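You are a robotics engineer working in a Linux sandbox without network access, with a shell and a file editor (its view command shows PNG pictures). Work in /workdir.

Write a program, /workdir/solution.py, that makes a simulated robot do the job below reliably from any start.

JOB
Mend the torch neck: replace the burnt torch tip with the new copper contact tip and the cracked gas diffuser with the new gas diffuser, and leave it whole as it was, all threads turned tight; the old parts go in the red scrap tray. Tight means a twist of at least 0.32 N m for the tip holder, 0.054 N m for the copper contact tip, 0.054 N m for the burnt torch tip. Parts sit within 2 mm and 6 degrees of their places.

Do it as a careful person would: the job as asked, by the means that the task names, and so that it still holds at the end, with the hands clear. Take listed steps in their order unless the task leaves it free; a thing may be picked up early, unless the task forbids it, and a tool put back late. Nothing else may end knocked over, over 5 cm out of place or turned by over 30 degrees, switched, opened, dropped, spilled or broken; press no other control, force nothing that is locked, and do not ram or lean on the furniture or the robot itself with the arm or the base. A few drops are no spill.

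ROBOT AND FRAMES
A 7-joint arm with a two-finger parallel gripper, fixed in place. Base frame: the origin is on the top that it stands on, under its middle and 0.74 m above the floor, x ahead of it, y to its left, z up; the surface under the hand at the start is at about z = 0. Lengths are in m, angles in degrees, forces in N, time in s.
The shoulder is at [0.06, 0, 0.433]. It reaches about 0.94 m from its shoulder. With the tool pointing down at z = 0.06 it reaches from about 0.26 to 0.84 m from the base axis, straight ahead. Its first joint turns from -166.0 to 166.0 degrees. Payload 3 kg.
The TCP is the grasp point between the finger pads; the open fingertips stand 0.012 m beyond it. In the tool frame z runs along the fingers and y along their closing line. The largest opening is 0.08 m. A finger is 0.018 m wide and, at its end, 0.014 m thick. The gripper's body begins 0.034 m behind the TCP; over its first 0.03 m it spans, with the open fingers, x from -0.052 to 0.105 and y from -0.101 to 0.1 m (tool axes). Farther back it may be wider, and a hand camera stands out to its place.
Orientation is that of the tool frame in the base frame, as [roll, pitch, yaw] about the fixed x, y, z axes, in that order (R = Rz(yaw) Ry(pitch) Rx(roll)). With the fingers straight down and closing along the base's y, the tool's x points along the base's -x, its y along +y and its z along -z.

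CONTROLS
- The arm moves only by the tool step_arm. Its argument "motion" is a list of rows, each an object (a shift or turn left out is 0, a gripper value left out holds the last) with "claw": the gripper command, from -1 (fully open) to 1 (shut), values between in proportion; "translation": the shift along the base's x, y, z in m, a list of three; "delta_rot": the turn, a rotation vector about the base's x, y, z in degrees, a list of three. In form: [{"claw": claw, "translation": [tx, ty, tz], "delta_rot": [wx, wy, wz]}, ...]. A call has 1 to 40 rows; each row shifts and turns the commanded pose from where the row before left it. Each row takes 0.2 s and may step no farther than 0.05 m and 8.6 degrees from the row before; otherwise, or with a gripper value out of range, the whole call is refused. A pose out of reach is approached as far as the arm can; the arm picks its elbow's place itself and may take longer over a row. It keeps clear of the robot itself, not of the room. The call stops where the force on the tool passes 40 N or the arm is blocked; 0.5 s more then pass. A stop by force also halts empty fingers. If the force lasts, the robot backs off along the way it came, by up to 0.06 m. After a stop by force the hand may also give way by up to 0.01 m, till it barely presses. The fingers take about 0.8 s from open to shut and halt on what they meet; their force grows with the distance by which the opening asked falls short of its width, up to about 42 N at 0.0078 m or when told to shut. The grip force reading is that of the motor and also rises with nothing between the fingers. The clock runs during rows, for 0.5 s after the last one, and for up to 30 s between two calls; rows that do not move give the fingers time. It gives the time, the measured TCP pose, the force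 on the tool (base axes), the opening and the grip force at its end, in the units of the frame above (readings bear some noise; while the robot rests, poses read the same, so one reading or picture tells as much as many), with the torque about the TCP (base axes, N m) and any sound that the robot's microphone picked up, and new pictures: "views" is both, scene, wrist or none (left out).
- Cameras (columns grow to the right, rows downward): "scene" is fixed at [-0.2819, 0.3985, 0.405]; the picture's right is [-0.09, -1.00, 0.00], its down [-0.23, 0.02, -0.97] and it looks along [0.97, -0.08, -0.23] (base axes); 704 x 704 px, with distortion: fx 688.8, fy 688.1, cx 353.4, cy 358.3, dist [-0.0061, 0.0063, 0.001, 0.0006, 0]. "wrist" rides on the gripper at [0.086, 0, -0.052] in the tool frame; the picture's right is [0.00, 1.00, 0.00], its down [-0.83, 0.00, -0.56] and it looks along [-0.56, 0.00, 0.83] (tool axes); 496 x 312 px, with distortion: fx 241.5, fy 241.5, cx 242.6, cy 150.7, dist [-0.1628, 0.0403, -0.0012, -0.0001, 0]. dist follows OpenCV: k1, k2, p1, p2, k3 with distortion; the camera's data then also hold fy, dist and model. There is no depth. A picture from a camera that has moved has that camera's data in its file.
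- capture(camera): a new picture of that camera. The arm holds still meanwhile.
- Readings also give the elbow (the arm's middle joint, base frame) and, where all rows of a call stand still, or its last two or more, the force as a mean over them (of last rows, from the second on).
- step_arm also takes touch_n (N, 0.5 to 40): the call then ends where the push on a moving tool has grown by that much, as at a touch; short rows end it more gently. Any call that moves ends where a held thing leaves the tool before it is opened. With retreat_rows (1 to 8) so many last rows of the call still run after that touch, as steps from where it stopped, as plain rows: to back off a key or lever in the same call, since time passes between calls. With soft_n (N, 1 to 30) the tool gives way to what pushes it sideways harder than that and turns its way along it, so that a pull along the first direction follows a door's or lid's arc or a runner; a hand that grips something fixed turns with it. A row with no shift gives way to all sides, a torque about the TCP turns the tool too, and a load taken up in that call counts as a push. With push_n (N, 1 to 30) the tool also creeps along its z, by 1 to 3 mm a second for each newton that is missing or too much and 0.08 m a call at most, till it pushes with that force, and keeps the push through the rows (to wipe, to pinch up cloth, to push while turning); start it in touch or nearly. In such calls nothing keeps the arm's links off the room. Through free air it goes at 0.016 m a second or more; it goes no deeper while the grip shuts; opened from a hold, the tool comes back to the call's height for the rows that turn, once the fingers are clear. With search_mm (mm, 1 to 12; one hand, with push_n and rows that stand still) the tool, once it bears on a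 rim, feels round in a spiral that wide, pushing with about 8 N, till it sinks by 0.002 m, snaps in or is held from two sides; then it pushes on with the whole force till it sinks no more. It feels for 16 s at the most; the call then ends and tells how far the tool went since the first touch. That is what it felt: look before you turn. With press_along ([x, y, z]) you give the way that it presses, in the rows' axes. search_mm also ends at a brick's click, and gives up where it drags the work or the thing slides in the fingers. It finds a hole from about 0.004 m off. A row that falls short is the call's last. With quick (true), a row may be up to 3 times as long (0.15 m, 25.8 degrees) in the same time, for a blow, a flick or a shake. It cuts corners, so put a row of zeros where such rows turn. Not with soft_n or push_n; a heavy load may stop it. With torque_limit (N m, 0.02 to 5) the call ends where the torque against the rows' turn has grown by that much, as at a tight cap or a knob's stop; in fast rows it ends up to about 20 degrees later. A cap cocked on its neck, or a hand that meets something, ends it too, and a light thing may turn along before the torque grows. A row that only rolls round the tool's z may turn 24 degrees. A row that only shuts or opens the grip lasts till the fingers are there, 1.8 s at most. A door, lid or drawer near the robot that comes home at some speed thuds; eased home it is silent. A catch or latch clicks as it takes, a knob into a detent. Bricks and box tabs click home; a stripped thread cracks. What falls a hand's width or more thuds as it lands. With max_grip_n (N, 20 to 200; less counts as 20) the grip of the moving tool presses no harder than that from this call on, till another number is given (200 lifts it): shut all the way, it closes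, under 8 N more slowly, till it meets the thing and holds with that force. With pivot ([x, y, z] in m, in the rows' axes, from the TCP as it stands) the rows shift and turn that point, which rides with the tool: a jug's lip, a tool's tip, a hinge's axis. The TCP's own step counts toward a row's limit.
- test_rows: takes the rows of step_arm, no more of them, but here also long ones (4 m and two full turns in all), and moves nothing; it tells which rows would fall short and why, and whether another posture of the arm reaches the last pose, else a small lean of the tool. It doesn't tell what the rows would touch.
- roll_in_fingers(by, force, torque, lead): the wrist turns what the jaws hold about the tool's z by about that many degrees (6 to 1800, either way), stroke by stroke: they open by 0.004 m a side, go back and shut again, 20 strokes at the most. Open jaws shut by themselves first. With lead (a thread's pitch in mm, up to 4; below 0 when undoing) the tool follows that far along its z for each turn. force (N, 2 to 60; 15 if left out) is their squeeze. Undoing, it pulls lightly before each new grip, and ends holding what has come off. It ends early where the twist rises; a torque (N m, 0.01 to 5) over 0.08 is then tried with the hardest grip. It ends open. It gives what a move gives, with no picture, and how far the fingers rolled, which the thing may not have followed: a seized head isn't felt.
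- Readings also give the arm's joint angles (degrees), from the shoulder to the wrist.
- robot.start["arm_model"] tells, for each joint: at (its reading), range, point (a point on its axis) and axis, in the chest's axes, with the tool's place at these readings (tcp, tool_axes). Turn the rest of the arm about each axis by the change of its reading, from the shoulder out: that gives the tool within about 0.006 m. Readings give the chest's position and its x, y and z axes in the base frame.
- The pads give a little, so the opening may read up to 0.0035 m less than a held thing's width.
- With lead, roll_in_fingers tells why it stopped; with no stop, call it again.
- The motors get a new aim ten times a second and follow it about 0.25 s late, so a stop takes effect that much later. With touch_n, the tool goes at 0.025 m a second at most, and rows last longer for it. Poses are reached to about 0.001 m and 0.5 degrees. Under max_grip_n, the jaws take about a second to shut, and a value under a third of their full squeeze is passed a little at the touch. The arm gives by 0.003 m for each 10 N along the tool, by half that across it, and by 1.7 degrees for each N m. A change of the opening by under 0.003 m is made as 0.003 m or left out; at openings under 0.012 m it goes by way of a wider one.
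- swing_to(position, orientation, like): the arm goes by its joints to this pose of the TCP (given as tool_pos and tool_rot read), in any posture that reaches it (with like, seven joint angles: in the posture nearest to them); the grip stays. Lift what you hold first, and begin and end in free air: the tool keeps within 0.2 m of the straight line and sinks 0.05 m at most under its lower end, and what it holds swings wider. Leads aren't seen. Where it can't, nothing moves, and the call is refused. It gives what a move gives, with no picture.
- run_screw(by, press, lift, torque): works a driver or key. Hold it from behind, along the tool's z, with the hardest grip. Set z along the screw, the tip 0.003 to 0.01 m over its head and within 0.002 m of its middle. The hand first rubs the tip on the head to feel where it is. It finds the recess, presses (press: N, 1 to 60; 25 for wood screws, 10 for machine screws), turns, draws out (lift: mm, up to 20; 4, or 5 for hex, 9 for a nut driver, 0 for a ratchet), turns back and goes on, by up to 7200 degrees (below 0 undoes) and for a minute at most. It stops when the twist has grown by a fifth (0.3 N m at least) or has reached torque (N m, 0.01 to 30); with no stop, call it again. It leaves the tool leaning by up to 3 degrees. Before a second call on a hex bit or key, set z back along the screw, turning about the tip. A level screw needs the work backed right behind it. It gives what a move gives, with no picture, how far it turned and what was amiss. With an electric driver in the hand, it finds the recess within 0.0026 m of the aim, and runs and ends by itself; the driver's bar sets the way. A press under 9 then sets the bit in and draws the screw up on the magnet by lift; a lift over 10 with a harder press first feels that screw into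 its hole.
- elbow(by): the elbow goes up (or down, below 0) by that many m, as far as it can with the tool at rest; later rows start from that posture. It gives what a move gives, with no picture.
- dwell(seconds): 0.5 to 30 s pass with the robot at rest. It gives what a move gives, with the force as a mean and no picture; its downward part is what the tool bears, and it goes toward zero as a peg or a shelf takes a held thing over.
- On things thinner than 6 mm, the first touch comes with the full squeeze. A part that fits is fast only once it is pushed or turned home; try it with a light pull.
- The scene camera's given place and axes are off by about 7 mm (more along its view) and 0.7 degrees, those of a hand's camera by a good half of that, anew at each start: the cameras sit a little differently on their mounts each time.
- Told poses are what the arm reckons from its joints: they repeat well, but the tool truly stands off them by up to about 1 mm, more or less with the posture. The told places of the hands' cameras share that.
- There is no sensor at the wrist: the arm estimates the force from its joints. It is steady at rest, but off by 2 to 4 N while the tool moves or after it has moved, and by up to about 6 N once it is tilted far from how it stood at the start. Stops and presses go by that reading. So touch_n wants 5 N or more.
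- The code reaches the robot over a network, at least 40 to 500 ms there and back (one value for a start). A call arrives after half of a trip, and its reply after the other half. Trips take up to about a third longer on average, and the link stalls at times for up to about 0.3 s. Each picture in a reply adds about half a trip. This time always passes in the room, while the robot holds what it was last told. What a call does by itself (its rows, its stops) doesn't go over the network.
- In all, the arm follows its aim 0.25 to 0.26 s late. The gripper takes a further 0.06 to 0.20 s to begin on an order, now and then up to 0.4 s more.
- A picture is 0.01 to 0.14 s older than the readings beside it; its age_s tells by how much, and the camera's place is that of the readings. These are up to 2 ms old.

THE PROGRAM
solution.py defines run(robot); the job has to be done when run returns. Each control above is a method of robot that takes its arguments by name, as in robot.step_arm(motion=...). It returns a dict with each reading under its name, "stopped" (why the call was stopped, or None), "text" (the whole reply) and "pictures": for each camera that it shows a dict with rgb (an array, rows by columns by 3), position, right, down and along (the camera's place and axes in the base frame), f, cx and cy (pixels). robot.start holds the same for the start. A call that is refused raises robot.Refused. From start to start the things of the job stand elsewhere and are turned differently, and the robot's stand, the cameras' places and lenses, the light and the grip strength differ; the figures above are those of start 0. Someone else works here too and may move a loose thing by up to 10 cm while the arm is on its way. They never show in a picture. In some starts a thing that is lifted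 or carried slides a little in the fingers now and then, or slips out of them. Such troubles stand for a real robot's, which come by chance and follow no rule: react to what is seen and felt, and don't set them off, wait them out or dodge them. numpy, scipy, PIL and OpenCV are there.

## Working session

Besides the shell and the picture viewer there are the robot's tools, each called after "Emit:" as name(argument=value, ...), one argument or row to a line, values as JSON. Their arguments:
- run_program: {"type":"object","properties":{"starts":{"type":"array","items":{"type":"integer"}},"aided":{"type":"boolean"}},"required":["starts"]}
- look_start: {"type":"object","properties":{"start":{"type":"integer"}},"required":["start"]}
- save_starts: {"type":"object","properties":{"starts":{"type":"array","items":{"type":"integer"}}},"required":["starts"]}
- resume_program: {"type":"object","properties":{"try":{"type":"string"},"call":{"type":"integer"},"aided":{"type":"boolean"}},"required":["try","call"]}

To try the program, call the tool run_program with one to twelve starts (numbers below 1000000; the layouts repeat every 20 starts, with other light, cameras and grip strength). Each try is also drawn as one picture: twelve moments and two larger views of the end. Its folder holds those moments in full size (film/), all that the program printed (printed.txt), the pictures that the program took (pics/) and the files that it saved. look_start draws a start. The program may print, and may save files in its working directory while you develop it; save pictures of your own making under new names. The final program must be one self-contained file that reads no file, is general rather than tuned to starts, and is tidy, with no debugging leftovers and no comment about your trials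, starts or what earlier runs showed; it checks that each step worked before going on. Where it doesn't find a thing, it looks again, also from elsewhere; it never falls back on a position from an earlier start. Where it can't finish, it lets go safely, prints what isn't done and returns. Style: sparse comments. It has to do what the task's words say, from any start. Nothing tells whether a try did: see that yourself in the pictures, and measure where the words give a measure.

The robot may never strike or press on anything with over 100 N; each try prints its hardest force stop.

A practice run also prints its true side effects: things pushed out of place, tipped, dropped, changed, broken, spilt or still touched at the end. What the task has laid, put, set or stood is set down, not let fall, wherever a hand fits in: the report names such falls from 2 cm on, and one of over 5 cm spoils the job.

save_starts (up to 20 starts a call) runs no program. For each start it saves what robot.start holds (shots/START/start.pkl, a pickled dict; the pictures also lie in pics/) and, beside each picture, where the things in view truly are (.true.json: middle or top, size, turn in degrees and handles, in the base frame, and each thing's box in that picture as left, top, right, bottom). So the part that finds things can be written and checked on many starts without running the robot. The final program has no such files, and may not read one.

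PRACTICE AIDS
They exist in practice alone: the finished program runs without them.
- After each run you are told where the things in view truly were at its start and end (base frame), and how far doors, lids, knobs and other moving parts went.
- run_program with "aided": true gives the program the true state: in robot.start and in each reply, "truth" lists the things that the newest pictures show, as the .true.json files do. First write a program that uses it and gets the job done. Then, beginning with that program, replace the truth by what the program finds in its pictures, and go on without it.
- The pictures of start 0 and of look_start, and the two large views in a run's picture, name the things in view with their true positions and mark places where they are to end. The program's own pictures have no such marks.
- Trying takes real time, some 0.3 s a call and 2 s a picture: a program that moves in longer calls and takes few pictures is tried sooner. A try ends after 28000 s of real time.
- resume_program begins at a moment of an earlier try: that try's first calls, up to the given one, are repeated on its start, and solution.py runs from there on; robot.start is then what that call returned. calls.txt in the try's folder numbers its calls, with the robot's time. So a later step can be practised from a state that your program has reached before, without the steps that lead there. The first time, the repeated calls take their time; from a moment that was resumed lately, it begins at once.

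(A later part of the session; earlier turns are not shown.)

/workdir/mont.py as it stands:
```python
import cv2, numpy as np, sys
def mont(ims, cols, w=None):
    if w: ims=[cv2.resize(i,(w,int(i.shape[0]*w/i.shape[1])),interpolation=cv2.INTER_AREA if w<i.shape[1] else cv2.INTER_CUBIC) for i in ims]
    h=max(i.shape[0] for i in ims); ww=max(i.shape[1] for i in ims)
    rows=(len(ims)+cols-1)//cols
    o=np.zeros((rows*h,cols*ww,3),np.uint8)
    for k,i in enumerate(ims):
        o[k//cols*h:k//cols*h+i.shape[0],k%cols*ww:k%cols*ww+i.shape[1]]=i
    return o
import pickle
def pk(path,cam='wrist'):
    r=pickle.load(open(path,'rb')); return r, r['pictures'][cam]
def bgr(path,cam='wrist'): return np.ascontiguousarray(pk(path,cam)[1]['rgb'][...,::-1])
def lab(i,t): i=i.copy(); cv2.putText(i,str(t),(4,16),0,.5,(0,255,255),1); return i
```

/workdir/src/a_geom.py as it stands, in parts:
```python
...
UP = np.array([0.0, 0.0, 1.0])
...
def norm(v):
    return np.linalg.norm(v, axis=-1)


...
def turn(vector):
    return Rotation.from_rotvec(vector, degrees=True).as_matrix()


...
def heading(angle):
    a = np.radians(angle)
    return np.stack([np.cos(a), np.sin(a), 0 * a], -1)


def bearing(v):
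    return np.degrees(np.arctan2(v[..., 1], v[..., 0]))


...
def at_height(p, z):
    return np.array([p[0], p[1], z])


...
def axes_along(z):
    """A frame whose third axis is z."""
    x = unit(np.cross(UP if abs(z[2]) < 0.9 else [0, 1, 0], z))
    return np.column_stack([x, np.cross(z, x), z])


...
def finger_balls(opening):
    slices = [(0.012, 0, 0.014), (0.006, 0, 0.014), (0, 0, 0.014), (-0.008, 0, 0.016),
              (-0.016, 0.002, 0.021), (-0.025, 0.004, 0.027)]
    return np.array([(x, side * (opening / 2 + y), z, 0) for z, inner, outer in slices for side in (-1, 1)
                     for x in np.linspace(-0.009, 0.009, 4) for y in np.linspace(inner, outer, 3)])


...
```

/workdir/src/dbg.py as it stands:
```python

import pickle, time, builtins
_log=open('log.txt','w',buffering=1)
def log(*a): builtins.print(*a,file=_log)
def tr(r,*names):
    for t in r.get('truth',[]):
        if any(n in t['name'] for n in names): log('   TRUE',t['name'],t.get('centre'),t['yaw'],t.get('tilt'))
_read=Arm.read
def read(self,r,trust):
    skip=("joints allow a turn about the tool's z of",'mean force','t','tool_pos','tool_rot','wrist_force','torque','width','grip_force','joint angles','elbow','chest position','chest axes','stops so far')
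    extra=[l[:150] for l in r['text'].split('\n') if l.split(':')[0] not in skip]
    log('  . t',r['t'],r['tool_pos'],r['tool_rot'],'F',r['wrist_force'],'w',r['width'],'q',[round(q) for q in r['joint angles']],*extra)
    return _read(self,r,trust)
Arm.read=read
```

Emit:
run_program(
  starts=[0,11,12,13,14,15,16,17,19],
  aided=true,
)

```text
start 0: the program ran to its end; ended at 91 s after 50 calls; force stops 0; side effects: none; picture: runs/012_start0/film.png
truly, at the start (base frame, m): new gas diffuser middle [0.492, 0.162, 0.01], turned -93.0 degrees; copper contact tip middle [0.448, 0.183, 0.006], turned -113.0 degrees; copper torch nozzle middle [0.495, 0.283, 0.101], turned -135.0 degrees; burnt torch tip middle [0.495, 0.283, 0.119], turned -135.0 degrees; scrap top [0.636, 0.438, 0.004], turned -135.0 degrees; torch leaflet middle [0.616, 0.027, 0.133], turned -144.0 degrees
truly, at the end (base frame, m): new gas diffuser middle [0.492, 0.162, 0.01], turned -93.0 degrees; copper contact tip middle [0.448, 0.183, 0.006], turned -113.0 degrees; copper torch nozzle middle [0.495, 0.283, 0.101], turned -135.0 degrees; scrap top [0.636, 0.438, 0.004], turned -135.0 degrees; torch leaflet middle [0.616, 0.027, 0.133], turned -144.0 degrees; red scrap tray middle [0.636, 0.438, 0.015], turned -135.0 degrees

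start 11: the program ran to its end; ended at 94 s after 50 calls; force stops 0; side effects: none; picture: runs/012_start11/film.png
truly, at the start (base frame, m): new gas diffuser middle [0.755, 0.092, 0.01], turned -40.0 degrees; copper contact tip middle [0.487, -0.133, 0.006], turned 117.0 degrees; copper torch nozzle middle [0.55, 0.05, 0.101], turned 0.0 degrees; burnt torch tip middle [0.55, 0.05, 0.119], turned 0.0 degrees; scrap top [0.34, 0.04, 0.004], turned 0.0 degrees; torch leaflet middle [0.577, 0.339, 0.133], turned 1.0 degrees; red scrap tray middle [0.34, 0.04, 0.015], turned 0.0 degrees
truly, at the end (base frame, m): new gas diffuser middle [0.755, 0.092, 0.01], turned -40.0 degrees; copper contact tip middle [0.487, -0.133, 0.006], turned 117.0 degrees; copper torch nozzle middle [0.55, 0.05, 0.101], turned 0.0 degrees; scrap top [0.34, 0.04, 0.004], turned 0.0 degrees; torch leaflet middle [0.577, 0.339, 0.133], turned 1.0 degrees; red scrap tray middle [0.34, 0.04, 0.015], turned 0.0 degrees

start 12: the program ran to its end; ended at 94 s after 52 calls; force stops 0; side effects: none; picture: runs/012_start12/film.png
truly, at the start (base frame, m): new gas diffuser middle [0.656, 0.109, 0.01], turned -66.0 degrees; copper contact tip middle [0.622, 0.217, 0.006], turned 43.0 degrees; copper torch nozzle middle [0.55, 0.1, 0.101], turned 0.0 degrees; burnt torch tip middle [0.55, 0.1, 0.119], turned 0.0 degrees; scrap top [0.34, 0.09, 0.004], turned 0.0 degrees; red scrap tray middle [0.34, 0.09, 0.015], turned 0.0 degrees
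truly, at the end (base frame, m): new gas diffuser middle [0.656, 0.109, 0.01], turned -66.0 degrees; copper contact tip middle [0.622, 0.217, 0.006], turned 43.0 degrees; copper torch nozzle middle [0.55, 0.1, 0.101], turned 0.0 degrees; scrap top [0.34, 0.09, 0.004], turned 0.0 degrees; torch leaflet middle [0.531, 0.358, 0.133], turned 2.0 degrees; red scrap tray middle [0.34, 0.09, 0.015], turned 0.0 degrees

start 13: the program ran to its end; ended at 90 s after 49 calls; force stops 0; side effects: none; picture: runs/012_start13/film.png
truly, at the start (base frame, m): new gas diffuser middle [0.419, 0.299, 0.01], turned 44.0 degrees; copper contact tip middle [0.694, 0.163, 0.006], turned -143.0 degrees; copper torch nozzle middle [0.6, 0.1, 0.101], turned 180.0 degrees; burnt torch tip middle [0.6, 0.1, 0.119], turned 180.0 degrees; scrap top [0.81, 0.11, 0.004], turned 180.0 degrees; torch leaflet middle [0.514, -0.134, 0.133], turned 170.0 degrees
truly, at the end (base frame, m): new gas diffuser middle [0.419, 0.299, 0.01], turned 44.0 degrees; copper contact tip middle [0.683, 0.089, 0.006], turned 72.0 degrees; copper torch nozzle middle [0.6, 0.1, 0.101], turned 180.0 degrees; scrap top [0.81, 0.11, 0.004], turned 180.0 degrees

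start 14: the program ran to its end; ended at 90 s after 49 calls; force stops 0; side effects: none; picture: runs/012_start14/film.png
truly, at the start (base frame, m): new gas diffuser middle [0.832, 0.058, 0.01], turned -178.0 degrees; copper contact tip middle [0.624, 0.127, 0.006], turned -74.0 degrees; copper torch nozzle middle [0.55, 0.05, 0.101], turned 0.0 degrees; scrap top [0.34, 0.04, 0.004], turned 0.0 degrees; red scrap tray middle [0.34, 0.04, 0.015], turned 0.0 degrees
truly, at the end (base frame, m): new gas diffuser middle [0.832, 0.058, 0.01], turned -178.0 degrees; copper contact tip middle [0.624, 0.127, 0.006], turned -74.0 degrees; copper torch nozzle middle [0.55, 0.05, 0.101], turned 0.0 degrees; torch leaflet middle [0.64, 0.324, 0.133], turned 9.0 degrees

start 15: the program ran to its end; ended at 90 s after 49 calls; force stops 0; side effects: none; picture: runs/012_start15/film.png
truly, at the start (base frame, m): new gas diffuser middle [0.682, 0.202, 0.01], turned -35.0 degrees; copper contact tip middle [0.496, 0.186, 0.011], turned -139.0 degrees; copper torch nozzle middle [0.566, 0.212, 0.101], turned -135.0 degrees; scrap top [0.707, 0.368, 0.004], turned -135.0 degrees
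truly, at the end (base frame, m): new gas diffuser middle [0.682, 0.202, 0.01], turned -35.0 degrees; copper contact tip middle [0.496, 0.186, 0.011], turned -139.0 degrees; copper torch nozzle middle [0.566, 0.212, 0.101], turned -135.0 degrees; burnt torch tip middle [0.566, 0.212, 0.119], turned -135.0 degrees; scrap top [0.707, 0.368, 0.004], turned -135.0 degrees; torch leaflet middle [0.798, 0.064, 0.133], turned -143.0 degrees; red scrap tray middle [0.707, 0.368, 0.015], turned -135.0 degrees

start 16: the program ran to its end; ended at 111 s after 50 calls; force stops 0; side effects: none; picture: runs/012_start16/film.png
truly, at the start (base frame, m): copper contact tip middle [0.249, 0.279, 0.006], turned -1.0 degrees; copper torch nozzle middle [0.2, 0.6, 0.101], turned -90.0 degrees; scrap top [0.19, 0.81, 0.004], turned -90.0 degrees
truly, at the end (base frame, m): new gas diffuser middle [0.319, 0.344, 0.01], turned -94.0 degrees; copper contact tip middle [0.249, 0.279, 0.006], turned -1.0 degrees; copper torch nozzle middle [0.2, 0.6, 0.101], turned -90.0 degrees; scrap top [0.19, 0.81, 0.004], turned -90.0 degrees; torch leaflet middle [0.376, 0.705, 0.133], turned -95.0 degrees

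start 17: the program ran to its end; ended at 70 s after 38 calls; force stops 0; side effects: none; picture: runs/012_start17/film.png
truly, at the start (base frame, m): new gas diffuser middle [0.448, 0.029, 0.01], turned -25.0 degrees; copper contact tip middle [0.704, 0.214, 0.006], turned -131.0 degrees; copper torch nozzle middle [0.6, 0.2, 0.101], turned 0.0 degrees; scrap top [0.39, 0.19, 0.004], turned 0.0 degrees; red scrap tray middle [0.39, 0.19, 0.015], turned 0.0 degrees
truly, at the end (base frame, m): new gas diffuser middle [0.448, 0.029, 0.01], turned -25.0 degrees; copper contact tip middle [0.704, 0.214, 0.006], turned -131.0 degrees; copper torch nozzle middle [0.6, 0.2, 0.101], turned 0.0 degrees; scrap top [0.39, 0.19, 0.004], turned 0.0 degrees; torch leaflet middle [0.649, 0.46, 0.133], turned 19.0 degrees; red scrap tray middle [0.39, 0.19, 0.015], turned 0.0 degrees

start 19: the program ran to its end; ended at 97 s after 48 calls; force stops 0; side effects: none; picture: runs/012_start19/film.png
truly, at the start (base frame, m): new gas diffuser middle [0.65, 0.196, 0.01], turned -126.0 degrees; copper contact tip middle [0.599, 0.12, 0.006], turned -46.0 degrees; copper torch nozzle middle [0.5, 0.05, 0.101], turned 0.0 degrees; burnt torch tip middle [0.5, 0.05, 0.119], turned 0.0 degrees; scrap top [0.29, 0.04, 0.004], turned 0.0 degrees; red scrap tray middle [0.29, 0.04, 0.015], turned 0.0 degrees
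truly, at the end (base frame, m): new gas diffuser middle [0.65, 0.196, 0.01], turned -126.0 degrees; copper contact tip middle [0.599, 0.12, 0.006], turned -46.0 degrees; copper torch nozzle middle [0.5, 0.05, 0.101], turned 0.0 degrees; scrap top [0.29, 0.04, 0.004], turned 0.0 degrees; torch leaflet middle [0.518, 0.353, 0.133], turned -6.0 degrees; red scrap tray middle [0.29, 0.04, 0.015], turned 0.0 degrees
```

```bash
cd /workdir
cat > dd.py <<'E'
import glob,pickle,re,cv2,numpy as np
from mont import *
D={int(re.search(r'start(\d+)',f).group(1)):pickle.load(open(f,'rb')) for f in sorted(glob.glob('/workdir/runs/01[012]_start*/data.pkl'))}
def im(s,n): return np.ascontiguousarray(D[s][0][n][0]['rgb'][...,::-1])
E
grep -h -c "" runs/012_start17/log.txt; grep -E "False|no view|missing" runs/01[12]*/log.txt | cut -c6- | tr '\n' ';'; grep -A1 "^cal 2" runs/011_start3/log.txt | cut -c1-250;  grep -B1 "^cal 2" runs/011_start3/log.txt| cut -c1-250; python3 -c "
from dd import *
cv2.imwrite('v/a.png',mont([lab(im(s,n),str(s)+n) for s in (3,16) for n in ('s0','s1','s2')]+[lab(im(s,n),str(s)+n) for s,n in ((18,'t2'),(15,'t1'),(1,'t1'),(18,'d1'),(14,'d1'),(3,'c4'))],3,496))"
```

```text
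39
011_start4/log.txt:False;011_start4/log.txt:no view t 3;011_start7/log.txt:False;011_start8/log.txt:False;012_start17/log.txt:no view d 0;012_start17/log.txt:no view d 1;012_start17/log.txt:no view d 2;012_start17/log.txt:no view d 3;012_start17/log.txt:no view d 4;cal 2 True
  . t 27.0 [0.5505, 0.0995, 0.1698] [-179.9, 0.1, 101.6] F [-1.5, -0.4, 0.5] w 0.08 q [29, 22, -16, 136, 14, 24, 80] out of reach, approached as far as the arm can: row 1
  . t 24.9 [0.5505, 0.1002, 0.1698] [-179.9, 0.1, 101.4] F [-0.8, -1.2, 0.3] w 0.08 q [71, 38, -55, 132, 56, 38, 52]
cal 2 True
```

View /workdir/v/a.png

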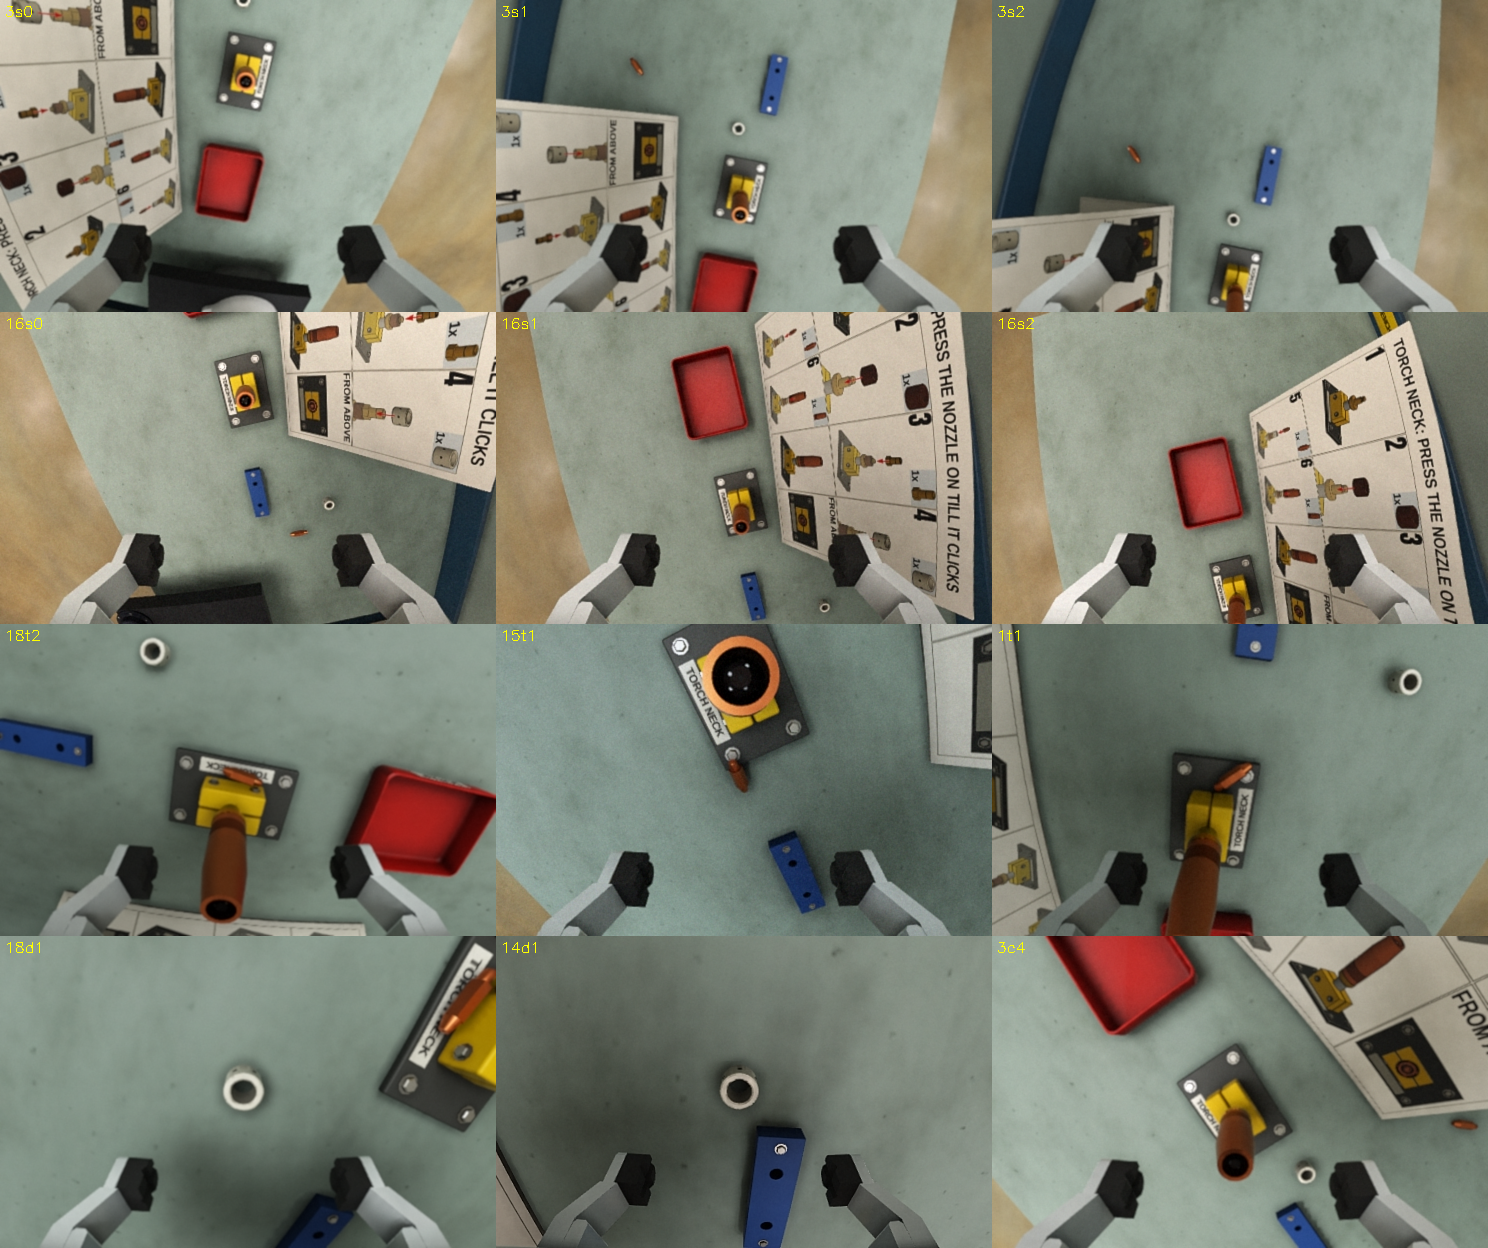

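```bash
cd /workdir
cat > src/c_see.py <<'E'

# ---------------------------------------------------------------- pictures

class View:
    """A picture with its camera; fix holds the mount's error as a turn and a shift."""

    def __init__(self, picture, fix=np.zeros(6), hand=None):
        self.scale = np.array([picture["f"], picture.get("fy", picture["f"])])
        self.middle = np.array([picture["cx"], picture["cy"]])
        self.dist = np.array(picture.get("dist", np.zeros(5)), float)
        self.told_axes = Rotation.from_matrix(
            np.column_stack([picture["right"], picture["down"], picture["along"]])).as_matrix()
        self.told_place = np.array(picture["position"], float)
        self.hand = hand
        self.correct(fix)

        rgb = cv2.GaussianBlur(np.asarray(picture["rgb"], np.float32), (0, 0), 0.6) + 6
        ratios = np.log(rgb / rgb[..., 1:2])
        bench = (np.abs(ratios[..., 0] + 0.15) < 0.12) & (np.abs(ratios[..., 2] + 0.07) < 0.15) & (rgb[..., 1] > 55)
        tone = np.median(rgb[bench], 0) if bench.mean() > 0.03 else np.array([120, 132, 121])
        rgb = rgb / tone.astype(np.float32)
        self.shape = rgb.shape[:2]
        self.warm, self.blue = np.log(rgb[..., 0] / rgb[..., 1]), np.log(rgb[..., 2] / rgb[..., 1])
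        self.light, self.red = rgb.mean(2), np.ascontiguousarray(rgb[..., 0])
        self.copper = 0.9 * rgb[..., 0] - 1.3 * rgb[..., 1] + 0.4 * rgb[..., 2]

    def correct(self, fix):
        self.axes = self.told_axes @ turn(fix[:3])
        self.place = self.told_place + self.told_axes @ fix[3:]

    def flat(self, points):
        """Where points would show without distortion, in pixels from the middle."""
        local = (points - self.place) @ self.axes
        return local[..., :2] / np.maximum(local[..., 2:], 0.005) * self.scale[0]

    def pixels(self, points):
        x, y = np.moveaxis(self.flat(points) / self.scale[0], -1, 0)
        k1, k2, p1, p2, k3 = self.dist
        r = np.minimum(x * x + y * y, 3)
        gain = 1 + r * (k1 + r * (k2 + r * k3))
        return np.stack([x * gain + 2 * p1 * x * y + p2 * (r + 2 * x * x),
                         y * gain + 2 * p2 * x * y + p1 * (r + 2 * y * y)], -1) * self.scale + self.middle

    def straight(self, pixels):
        matrix = np.array([[self.scale[0], 0, self.middle[0]], [0, self.scale[1], self.middle[1]], [0, 0, 1]])
        return cv2.undistortPointsIter(np.array(pixels, float).reshape(-1, 1, 2), matrix, self.dist,
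                                       None, None, (3, 30, 1e-6))[:, 0] * self.scale[0]

    def on_plane(self, flat, point, normal=UP):
        rays = np.column_stack([flat / self.scale[0], np.ones(len(flat))]) @ self.axes.T
        return self.place + rays * ((point - self.place) @ normal / (rays @ normal))[:, None]

    def pixel_size(self, point):
        return norm(point - self.place) / self.scale[0]

    def sample(self, image, points, outside=np.nan):
        where = np.clip(self.pixels(points), -9, 9999).astype(np.float32)
        return cv2.remap(image.astype(np.float32), where.reshape(-1, where.shape[-2], 2), None, cv2.INTER_LINEAR,
                         borderMode=cv2.BORDER_CONSTANT, borderValue=outside).reshape(where.shape[:-1])

    def cover(self, groups, grow=0):
        """The pixels that the convex hulls of these groups of points take up."""
        mask = np.zeros(self.shape, np.uint8)
        for points in groups:
            if ((points - self.place) @ self.axes[:, 2]).min() > 0.005:
                hull = points[cv2.convexHull(self.flat(points).astype(np.float32), returnPoints=False)[:, 0]]
                rim = np.linspace(hull, np.roll(hull, -1, 0), 12, axis=1).reshape(-1, 3)
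                cv2.fillPoly(mask, [np.round(np.clip(self.pixels(rim), -3000, 3000)).astype(np.int32)], 1)
        return widen(mask, grow)

    def fingers(self, grow=5):
        if self.hand is None:
            return np.zeros(self.shape, bool)
        place, axes, opening = self.hand
        points = finger_balls(opening)[:, :3]
        halves = [points[(side * points[:, 1] >= 0) & zone] for side in (-1, 1)
                  for zone in (points[:, 2] > -0.01, points[:, 2] < -0.005)]
        halves += [np.vstack([h, h[h[:, 2] < -0.02] - [0, 0, 0.02]]) for h in halves[1::2]]
        return self.cover([place + h @ axes.T for h in halves], grow)

    def colour(self, name):
        warm, blue, light = self.warm, self.blue, self.light
        if name == "yellow":
            return (blue < -1.2) & (warm > 0.1) & (warm < 0.6)
        if name == "red":
            return (warm > 0.9) & (blue > -0.25)
        if name == "blue":
            return (warm < -0.15) & (blue > 0.35)
        if name == "copper":
            return (warm > 0.42) & (blue < -0.3 * warm) & (blue > -1.1)
        if name == "white":
            return (warm > 0.05) & (warm < 0.24) & (blue > -0.16) & (light > 0.62)
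        return (np.abs(warm) < 0.06) & (np.abs(blue) < 0.1) & (light > 0.55)


def widen(mask, by):
    return cv2.dilate(mask.astype(np.uint8), cv2.getStructuringElement(cv2.MORPH_ELLIPSE, (2 * by + 1,) * 2)) > 0


def blobs(mask, least, join=1):
    """The connected patches of a mask, largest first."""
    joined = ~widen(~widen(mask, join), join)
    count, labels, stats, _ = cv2.connectedComponentsWithStats(joined.astype(np.uint8))
    order = sorted(range(1, count), key=lambda i: -stats[i, cv2.CC_STAT_AREA])
    return [labels == i for i in order[:40] if stats[i, cv2.CC_STAT_AREA] >= least]


def outline(view, soft, level, hidden, count=160):
    """The outer rim of the largest patch where soft passes level, finer than a pixel."""
    rows, columns = np.nonzero(soft > level)
    if len(rows) < 6:
        return np.zeros((0, 2))
    top, left = max(rows.min() - 2, 0), max(columns.min() - 2, 0)
    patch = soft[top:rows.max() + 3, left:columns.max() + 3].astype(np.float32)
    fine = cv2.resize(patch, None, fx=4, fy=4, interpolation=cv2.INTER_LINEAR) > level
    rims, _ = cv2.findContours(fine.astype(np.uint8), cv2.RETR_EXTERNAL, cv2.CHAIN_APPROX_NONE)
    if not rims:
        return np.zeros((0, 2))
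    rim = (max(rims, key=cv2.contourArea)[:, 0] + 0.5) / 4 - 0.5 + [left, top]
    column, row = np.clip(np.round(rim), 0, np.array(view.shape[::-1]) - 1).astype(int).T
    rim = rim[(rim > 1.5).all(1) & (rim < np.array(view.shape[::-1]) - 2.5).all(1) & ~hidden[row, column]]
    return view.straight(rim[::max(1, len(rim) // count)]) if len(rim) else np.zeros((0, 2))


def outside_by(points, shape):
    """How far picture points lie outside the convex hull of shape."""
    hull = shape[cv2.convexHull(shape.astype(np.float32), returnPoints=False)[:, 0]]
    edges = np.roll(hull, -1, 0) - hull
    normals = np.column_stack([edges[:, 1], -edges[:, 0]]) / (norm(edges)[:, None] + 1e-9)
    return (points @ normals.T - (hull * normals).sum(1)).max(1)


def fit_outline(pieces_of, guess, spread, seen, slack=1.0):
    """Moves a body of convex pieces till it shows the rims seen; gives its values and the rims' misfit."""
    guess, spread = np.array(guess, float), np.array(spread, float)

    def misses(x):
        pieces = pieces_of(guess + x[:-1] * spread)
        return np.concatenate([np.min([outside_by(rim, view.flat(p)) for p in pieces], 0) - 0.7 * x[-1]
                               for view, rim in seen]) / slack

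    best = least_squares(lambda x: np.concatenate([misses(x), 0.5 * x]), np.zeros(len(guess) + 1),
                         loss="soft_l1", max_nfev=25)
    best = least_squares(lambda x: np.concatenate([misses(x), 0.5 * x]), best.x, loss="cauchy", max_nfev=15)
    return guess + best.x[:-1] * spread, float(np.minimum(np.abs(misses(best.x)), 3).mean() * slack)


def find_ring(view, guess, inner, outer, within, normal=UP):
    """The middle of the brightest ring with a dark bore on the plane through guess, and its contrast."""
    step = max(inner / 8, within / 250)
    frame = axes_along(normal)[:, :2]
    half, size = int((within + outer) / step) + 2, int(outer / step) + 1
    offsets = np.moveaxis(np.mgrid[-half:half + 1, -half:half + 1], 0, -1) * step
    patch = view.sample(view.red, guess + offsets @ frame.T, 0)
    radii = norm(offsets[half - size:half + size + 1, half - size:half + size + 1])
    angles = bearing(offsets[half - size:half + size + 1, half - size:half + size + 1]) % 360 // 60
    ring = (radii > inner + 0.2 * (outer - inner)) & (radii < outer - 0.2 * (outer - inner))
    mean = lambda zone: cv2.filter2D(patch, -1, zone.astype(np.float32) / zone.sum())
    rim, bore = np.min([mean(ring & (angles == k)) for k in range(6)], 0), mean(radii < 0.8 * inner)
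    score = np.where(norm(offsets) < within, (rim - bore) / (rim + bore + 0.2), -1)
    best = np.unravel_index(score.argmax(), score.shape)
    return guess + frame @ offsets[best], score[best]


def trace_bore(view, centre, radius, normal=UP):
    """Picture points on the edge of a dark bore, or None where no round edge shows."""
    frame = axes_along(normal)[:, :2]
    ways = heading(np.arange(0, 360, 7.5))[:, :2]
    radii = np.linspace(0.6, 1.35, 46) * radius
    for _ in range(3):
        profiles = view.sample(view.red, centre + (ways @ frame.T)[:, None] * radii[:, None], 0)
        slope = np.gradient(cv2.GaussianBlur(profiles, (9, 1), 1.5), axis=1)
        weights = np.maximum(slope - 0.5 * slope.max(1, keepdims=True), 0) + 1e-9
        edge = ways * (weights @ radii / weights.sum(1))[:, None]
        circle = least_squares(lambda x: (norm(edge - x[:2] * radius) / radius - x[2]) / 0.02, [0, 0, 1], loss="cauchy")
        kept = np.abs(circle.fun) * 0.02 * radius < max(0.05 * radius, 0.5 * view.pixel_size(centre))
        points = centre + edge[kept] @ frame.T
        centre = centre + frame @ circle.x[:2] * radius
    if kept.mean() < 0.7 or abs(circle.x[2] - 1) > 0.2:
        return None
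    return view.flat(points)


def fit_bore(seen, guess, radius, normal=UP, rise=0.0):
    """A bore's middle from its traced edges; rise is how unsure its place along the normal is."""
    frame = axes_along(normal)

    def misses(x):
        centre = guess + frame @ [x[0] / 1000, x[1] / 1000, x[2] * rise]
        return np.concatenate([(norm(view.on_plane(edge, centre, normal) - centre) - radius - x[3] / 1000)
                               / view.pixel_size(centre) for view, edge in seen] + [[0.3 * x[2], 0.3 * x[3]]])

    x = least_squares(misses, np.zeros(4), loss="soft_l1", f_scale=0.4).x
    return guess + frame @ [x[0] / 1000, x[1] / 1000, x[2] * rise], radius + x[3] / 1000


def fit_mount(seen, centre, radius):
    """The hand camera's error on its mount, and the place of a level bore that it saw from many sides."""
    spread = np.array([0.4, 0.4, 0.4, 0.004, 0.004, 0.004])

    def misses(x):
        middle = centre + [x[6] / 1000, x[7] / 1000, 0]
        out = []
        for view, edge in seen:
            view.correct(x[:6] * spread)
            out.append((norm(view.on_plane(edge, middle) - middle) - radius - x[8] / 1000) / view.pixel_size(middle))
        return np.concatenate(out + [x[:6]])

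    best = least_squares(misses, np.zeros(9), loss="soft_l1")
    misfit = np.abs(misses(best.x)[:-6]).mean()
    return best.x[:6] * spread, centre + [best.x[6] / 1000, best.x[7] / 1000, 0], misfit

E
cat > t1.py <<'E'
exec(open('src/a_geom.py').read()); exec(open('src/c_see.py').read())
from dd import *
np.set_printoptions(precision=2,suppress=True,linewidth=200)
FIX={}
for s in sorted(D):
    out,T,st=D[s]; N=at_height(T['copper torch nozzle']['centre'],0.14); seen=[]; sc=[]
    for n,(pic,p,R,w,_) in out.items():
        if n[0] not in 'c': continue
        v=View(pic,hand=(p,R,w)); c,score=find_ring(v,N,0.0075,0.0103,0.015); e=trace_bore(v,c,0.0075); sc.append(score if e is not None else -score)
        if e is not None: seen.append((v,e))
    fix,c,mis=fit_mount(seen,N,0.0075); FIX[s]=(fix,c)
    per=np.array([np.r_[fit_bore([x],c,0.0075)[0][:2]-c[:2],fit_bore([x],c,0.0075)[1]] for x in seen])*1000
    print(s,len(seen),'sc%.2f'%min(sc),fix[:3],fix[3:]*1000,(c-N)[:2]*1000,'%.2f'%mis,'view sd',per[:,:2].std(0),'max %.2f'%np.abs(per[:,:2]).max(),'r %.2f %.2f'%(per[:,2].mean(),per[:,2].std()))
pickle.dump(FIX,open('fix.pkl','wb'))
E
time python3 t1.py
```

```text
0 10 sc0.51 [-0.1  -0.33 -0.23] [4.59 2.43 6.19] [-0.38  0.3 ] 0.26 view sd [0.16 0.1 ] max 0.30 r 7.53 0.09
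1 10 sc0.55 [-0.22 -0.12 -0.29] [ 0.91 -3.89 -3.03] [1.08 1.37] 0.26 view sd [0.19 0.13] max 0.38 r 7.57 0.11
2 10 sc0.58 [ 0.3  -0.18  0.33] [-2.73 -3.02 -5.72] [ 0.45 -0.3 ] 0.18 view sd [0.14 0.11] max 0.30 r 7.78 0.06
3 10 sc0.48 [-0.22 -0.28 -0.17] [-0.33  0.49  5.21] [0.26 0.4 ] 0.23 view sd [0.13 0.06] max 0.24 r 7.52 0.11
4 10 sc0.52 [ 0.52 -0.34  0.15] [2.49 0.65 0.47] [0.45 0.93] 0.18 view sd [0.09 0.13] max 0.23 r 7.62 0.07
5 10 sc0.55 [-0.44  0.06 -0.38] [-4.56  3.64  1.02] [-0.64 -0.32] 0.31 view sd [0.2  0.24] max 0.55 r 7.54 0.08
6 10 sc0.53 [0.79 0.05 0.14] [1.5  4.18 3.  ] [-0.19 -0.75] 0.20 view sd [0.14 0.1 ] max 0.29 r 7.69 0.05
7 10 sc0.55 [0.37 0.29 0.16] [ 3.3  -2.8  -2.97] [-0.4   0.24] 0.22 view sd [0.11 0.18] max 0.34 r 7.65 0.06
8 10 sc0.52 [0.24 0.28 0.17] [ 2.68 -0.77  3.84] [-0.39  1.05] 0.24 view sd [0.14 0.16] max 0.34 r 7.67 0.07
9 10 sc0.55 [-0.48  0.15  0.06] [ 1.77  1.53 -5.57] [ 1.26 -0.2 ] 0.24 view sd [0.17 0.15] max 0.37 r 7.75 0.09
10 10 sc0.52 [-0.14  0.32  0.18] [1.9  0.45 0.42] [ 0.65 -0.92] 0.24 view sd [0.14 0.1 ] max 0.34 r 7.52 0.10
11 10 sc0.53 [0.04 0.12 0.15] [ 0.82  6.63 -2.37] [-0.4 -1. ] 0.22 view sd [0.13 0.2 ] max 0.49 r 7.72 0.10
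12 10 sc0.52 [ 0.37 -0.11 -0.3 ] [5.15 0.44 0.38] [0.22 0.14] 0.17 view sd [0.11 0.09] max 0.17 r 7.62 0.07
13 10 sc0.48 [ 0.18  0.31 -0.01] [ 2.17 -0.46  6.04] [-0.81 -0.79] 0.28 view sd [0.18 0.16] max 0.36 r 7.68 0.08
14 10 sc0.54 [-0.03  0.03 -0.24] [ 0.06  0.05 -7.6 ] [ 0.67 -0.3 ] 0.21 view sd [0.12 0.16] max 0.36 r 7.83 0.05
15 10 sc0.54 [-0.    0.25 -0.  ] [-1.83 -1.81 -0.3 ] [-0.96  0.8 ] 0.31 view sd [0.19 0.21] max 0.43 r 7.64 0.07
16 10 sc0.56 [ 0.12 -0.33 -0.22] [-2.03 -0.55 -5.94] [-0.74 -0.26] 0.18 view sd [0.1  0.11] max 0.22 r 7.65 0.07
17 10 sc0.53 [-0.38  0.21 -0.46] [2.57 0.88 5.48] [-0.36  0.48] 0.22 view sd [0.12 0.13] max 0.34 r 7.65 0.07
18 10 sc0.55 [-0.14  0.34 -0.08] [-1.12 -0.3  -3.7 ] [-0.07 -1.03] 0.29 view sd [0.15 0.26] max 0.47 r 7.47 0.11
19 10 sc0.56 [-0.15 -0.04  0.31] [ 1.09 -1.63  0.13] [ 0.1  -0.92] 0.16 view sd [0.1  0.09] max 0.26 r 7.80 0.06
real	0m14.377s
user	0m13.229s
sys	0m1.121s
```

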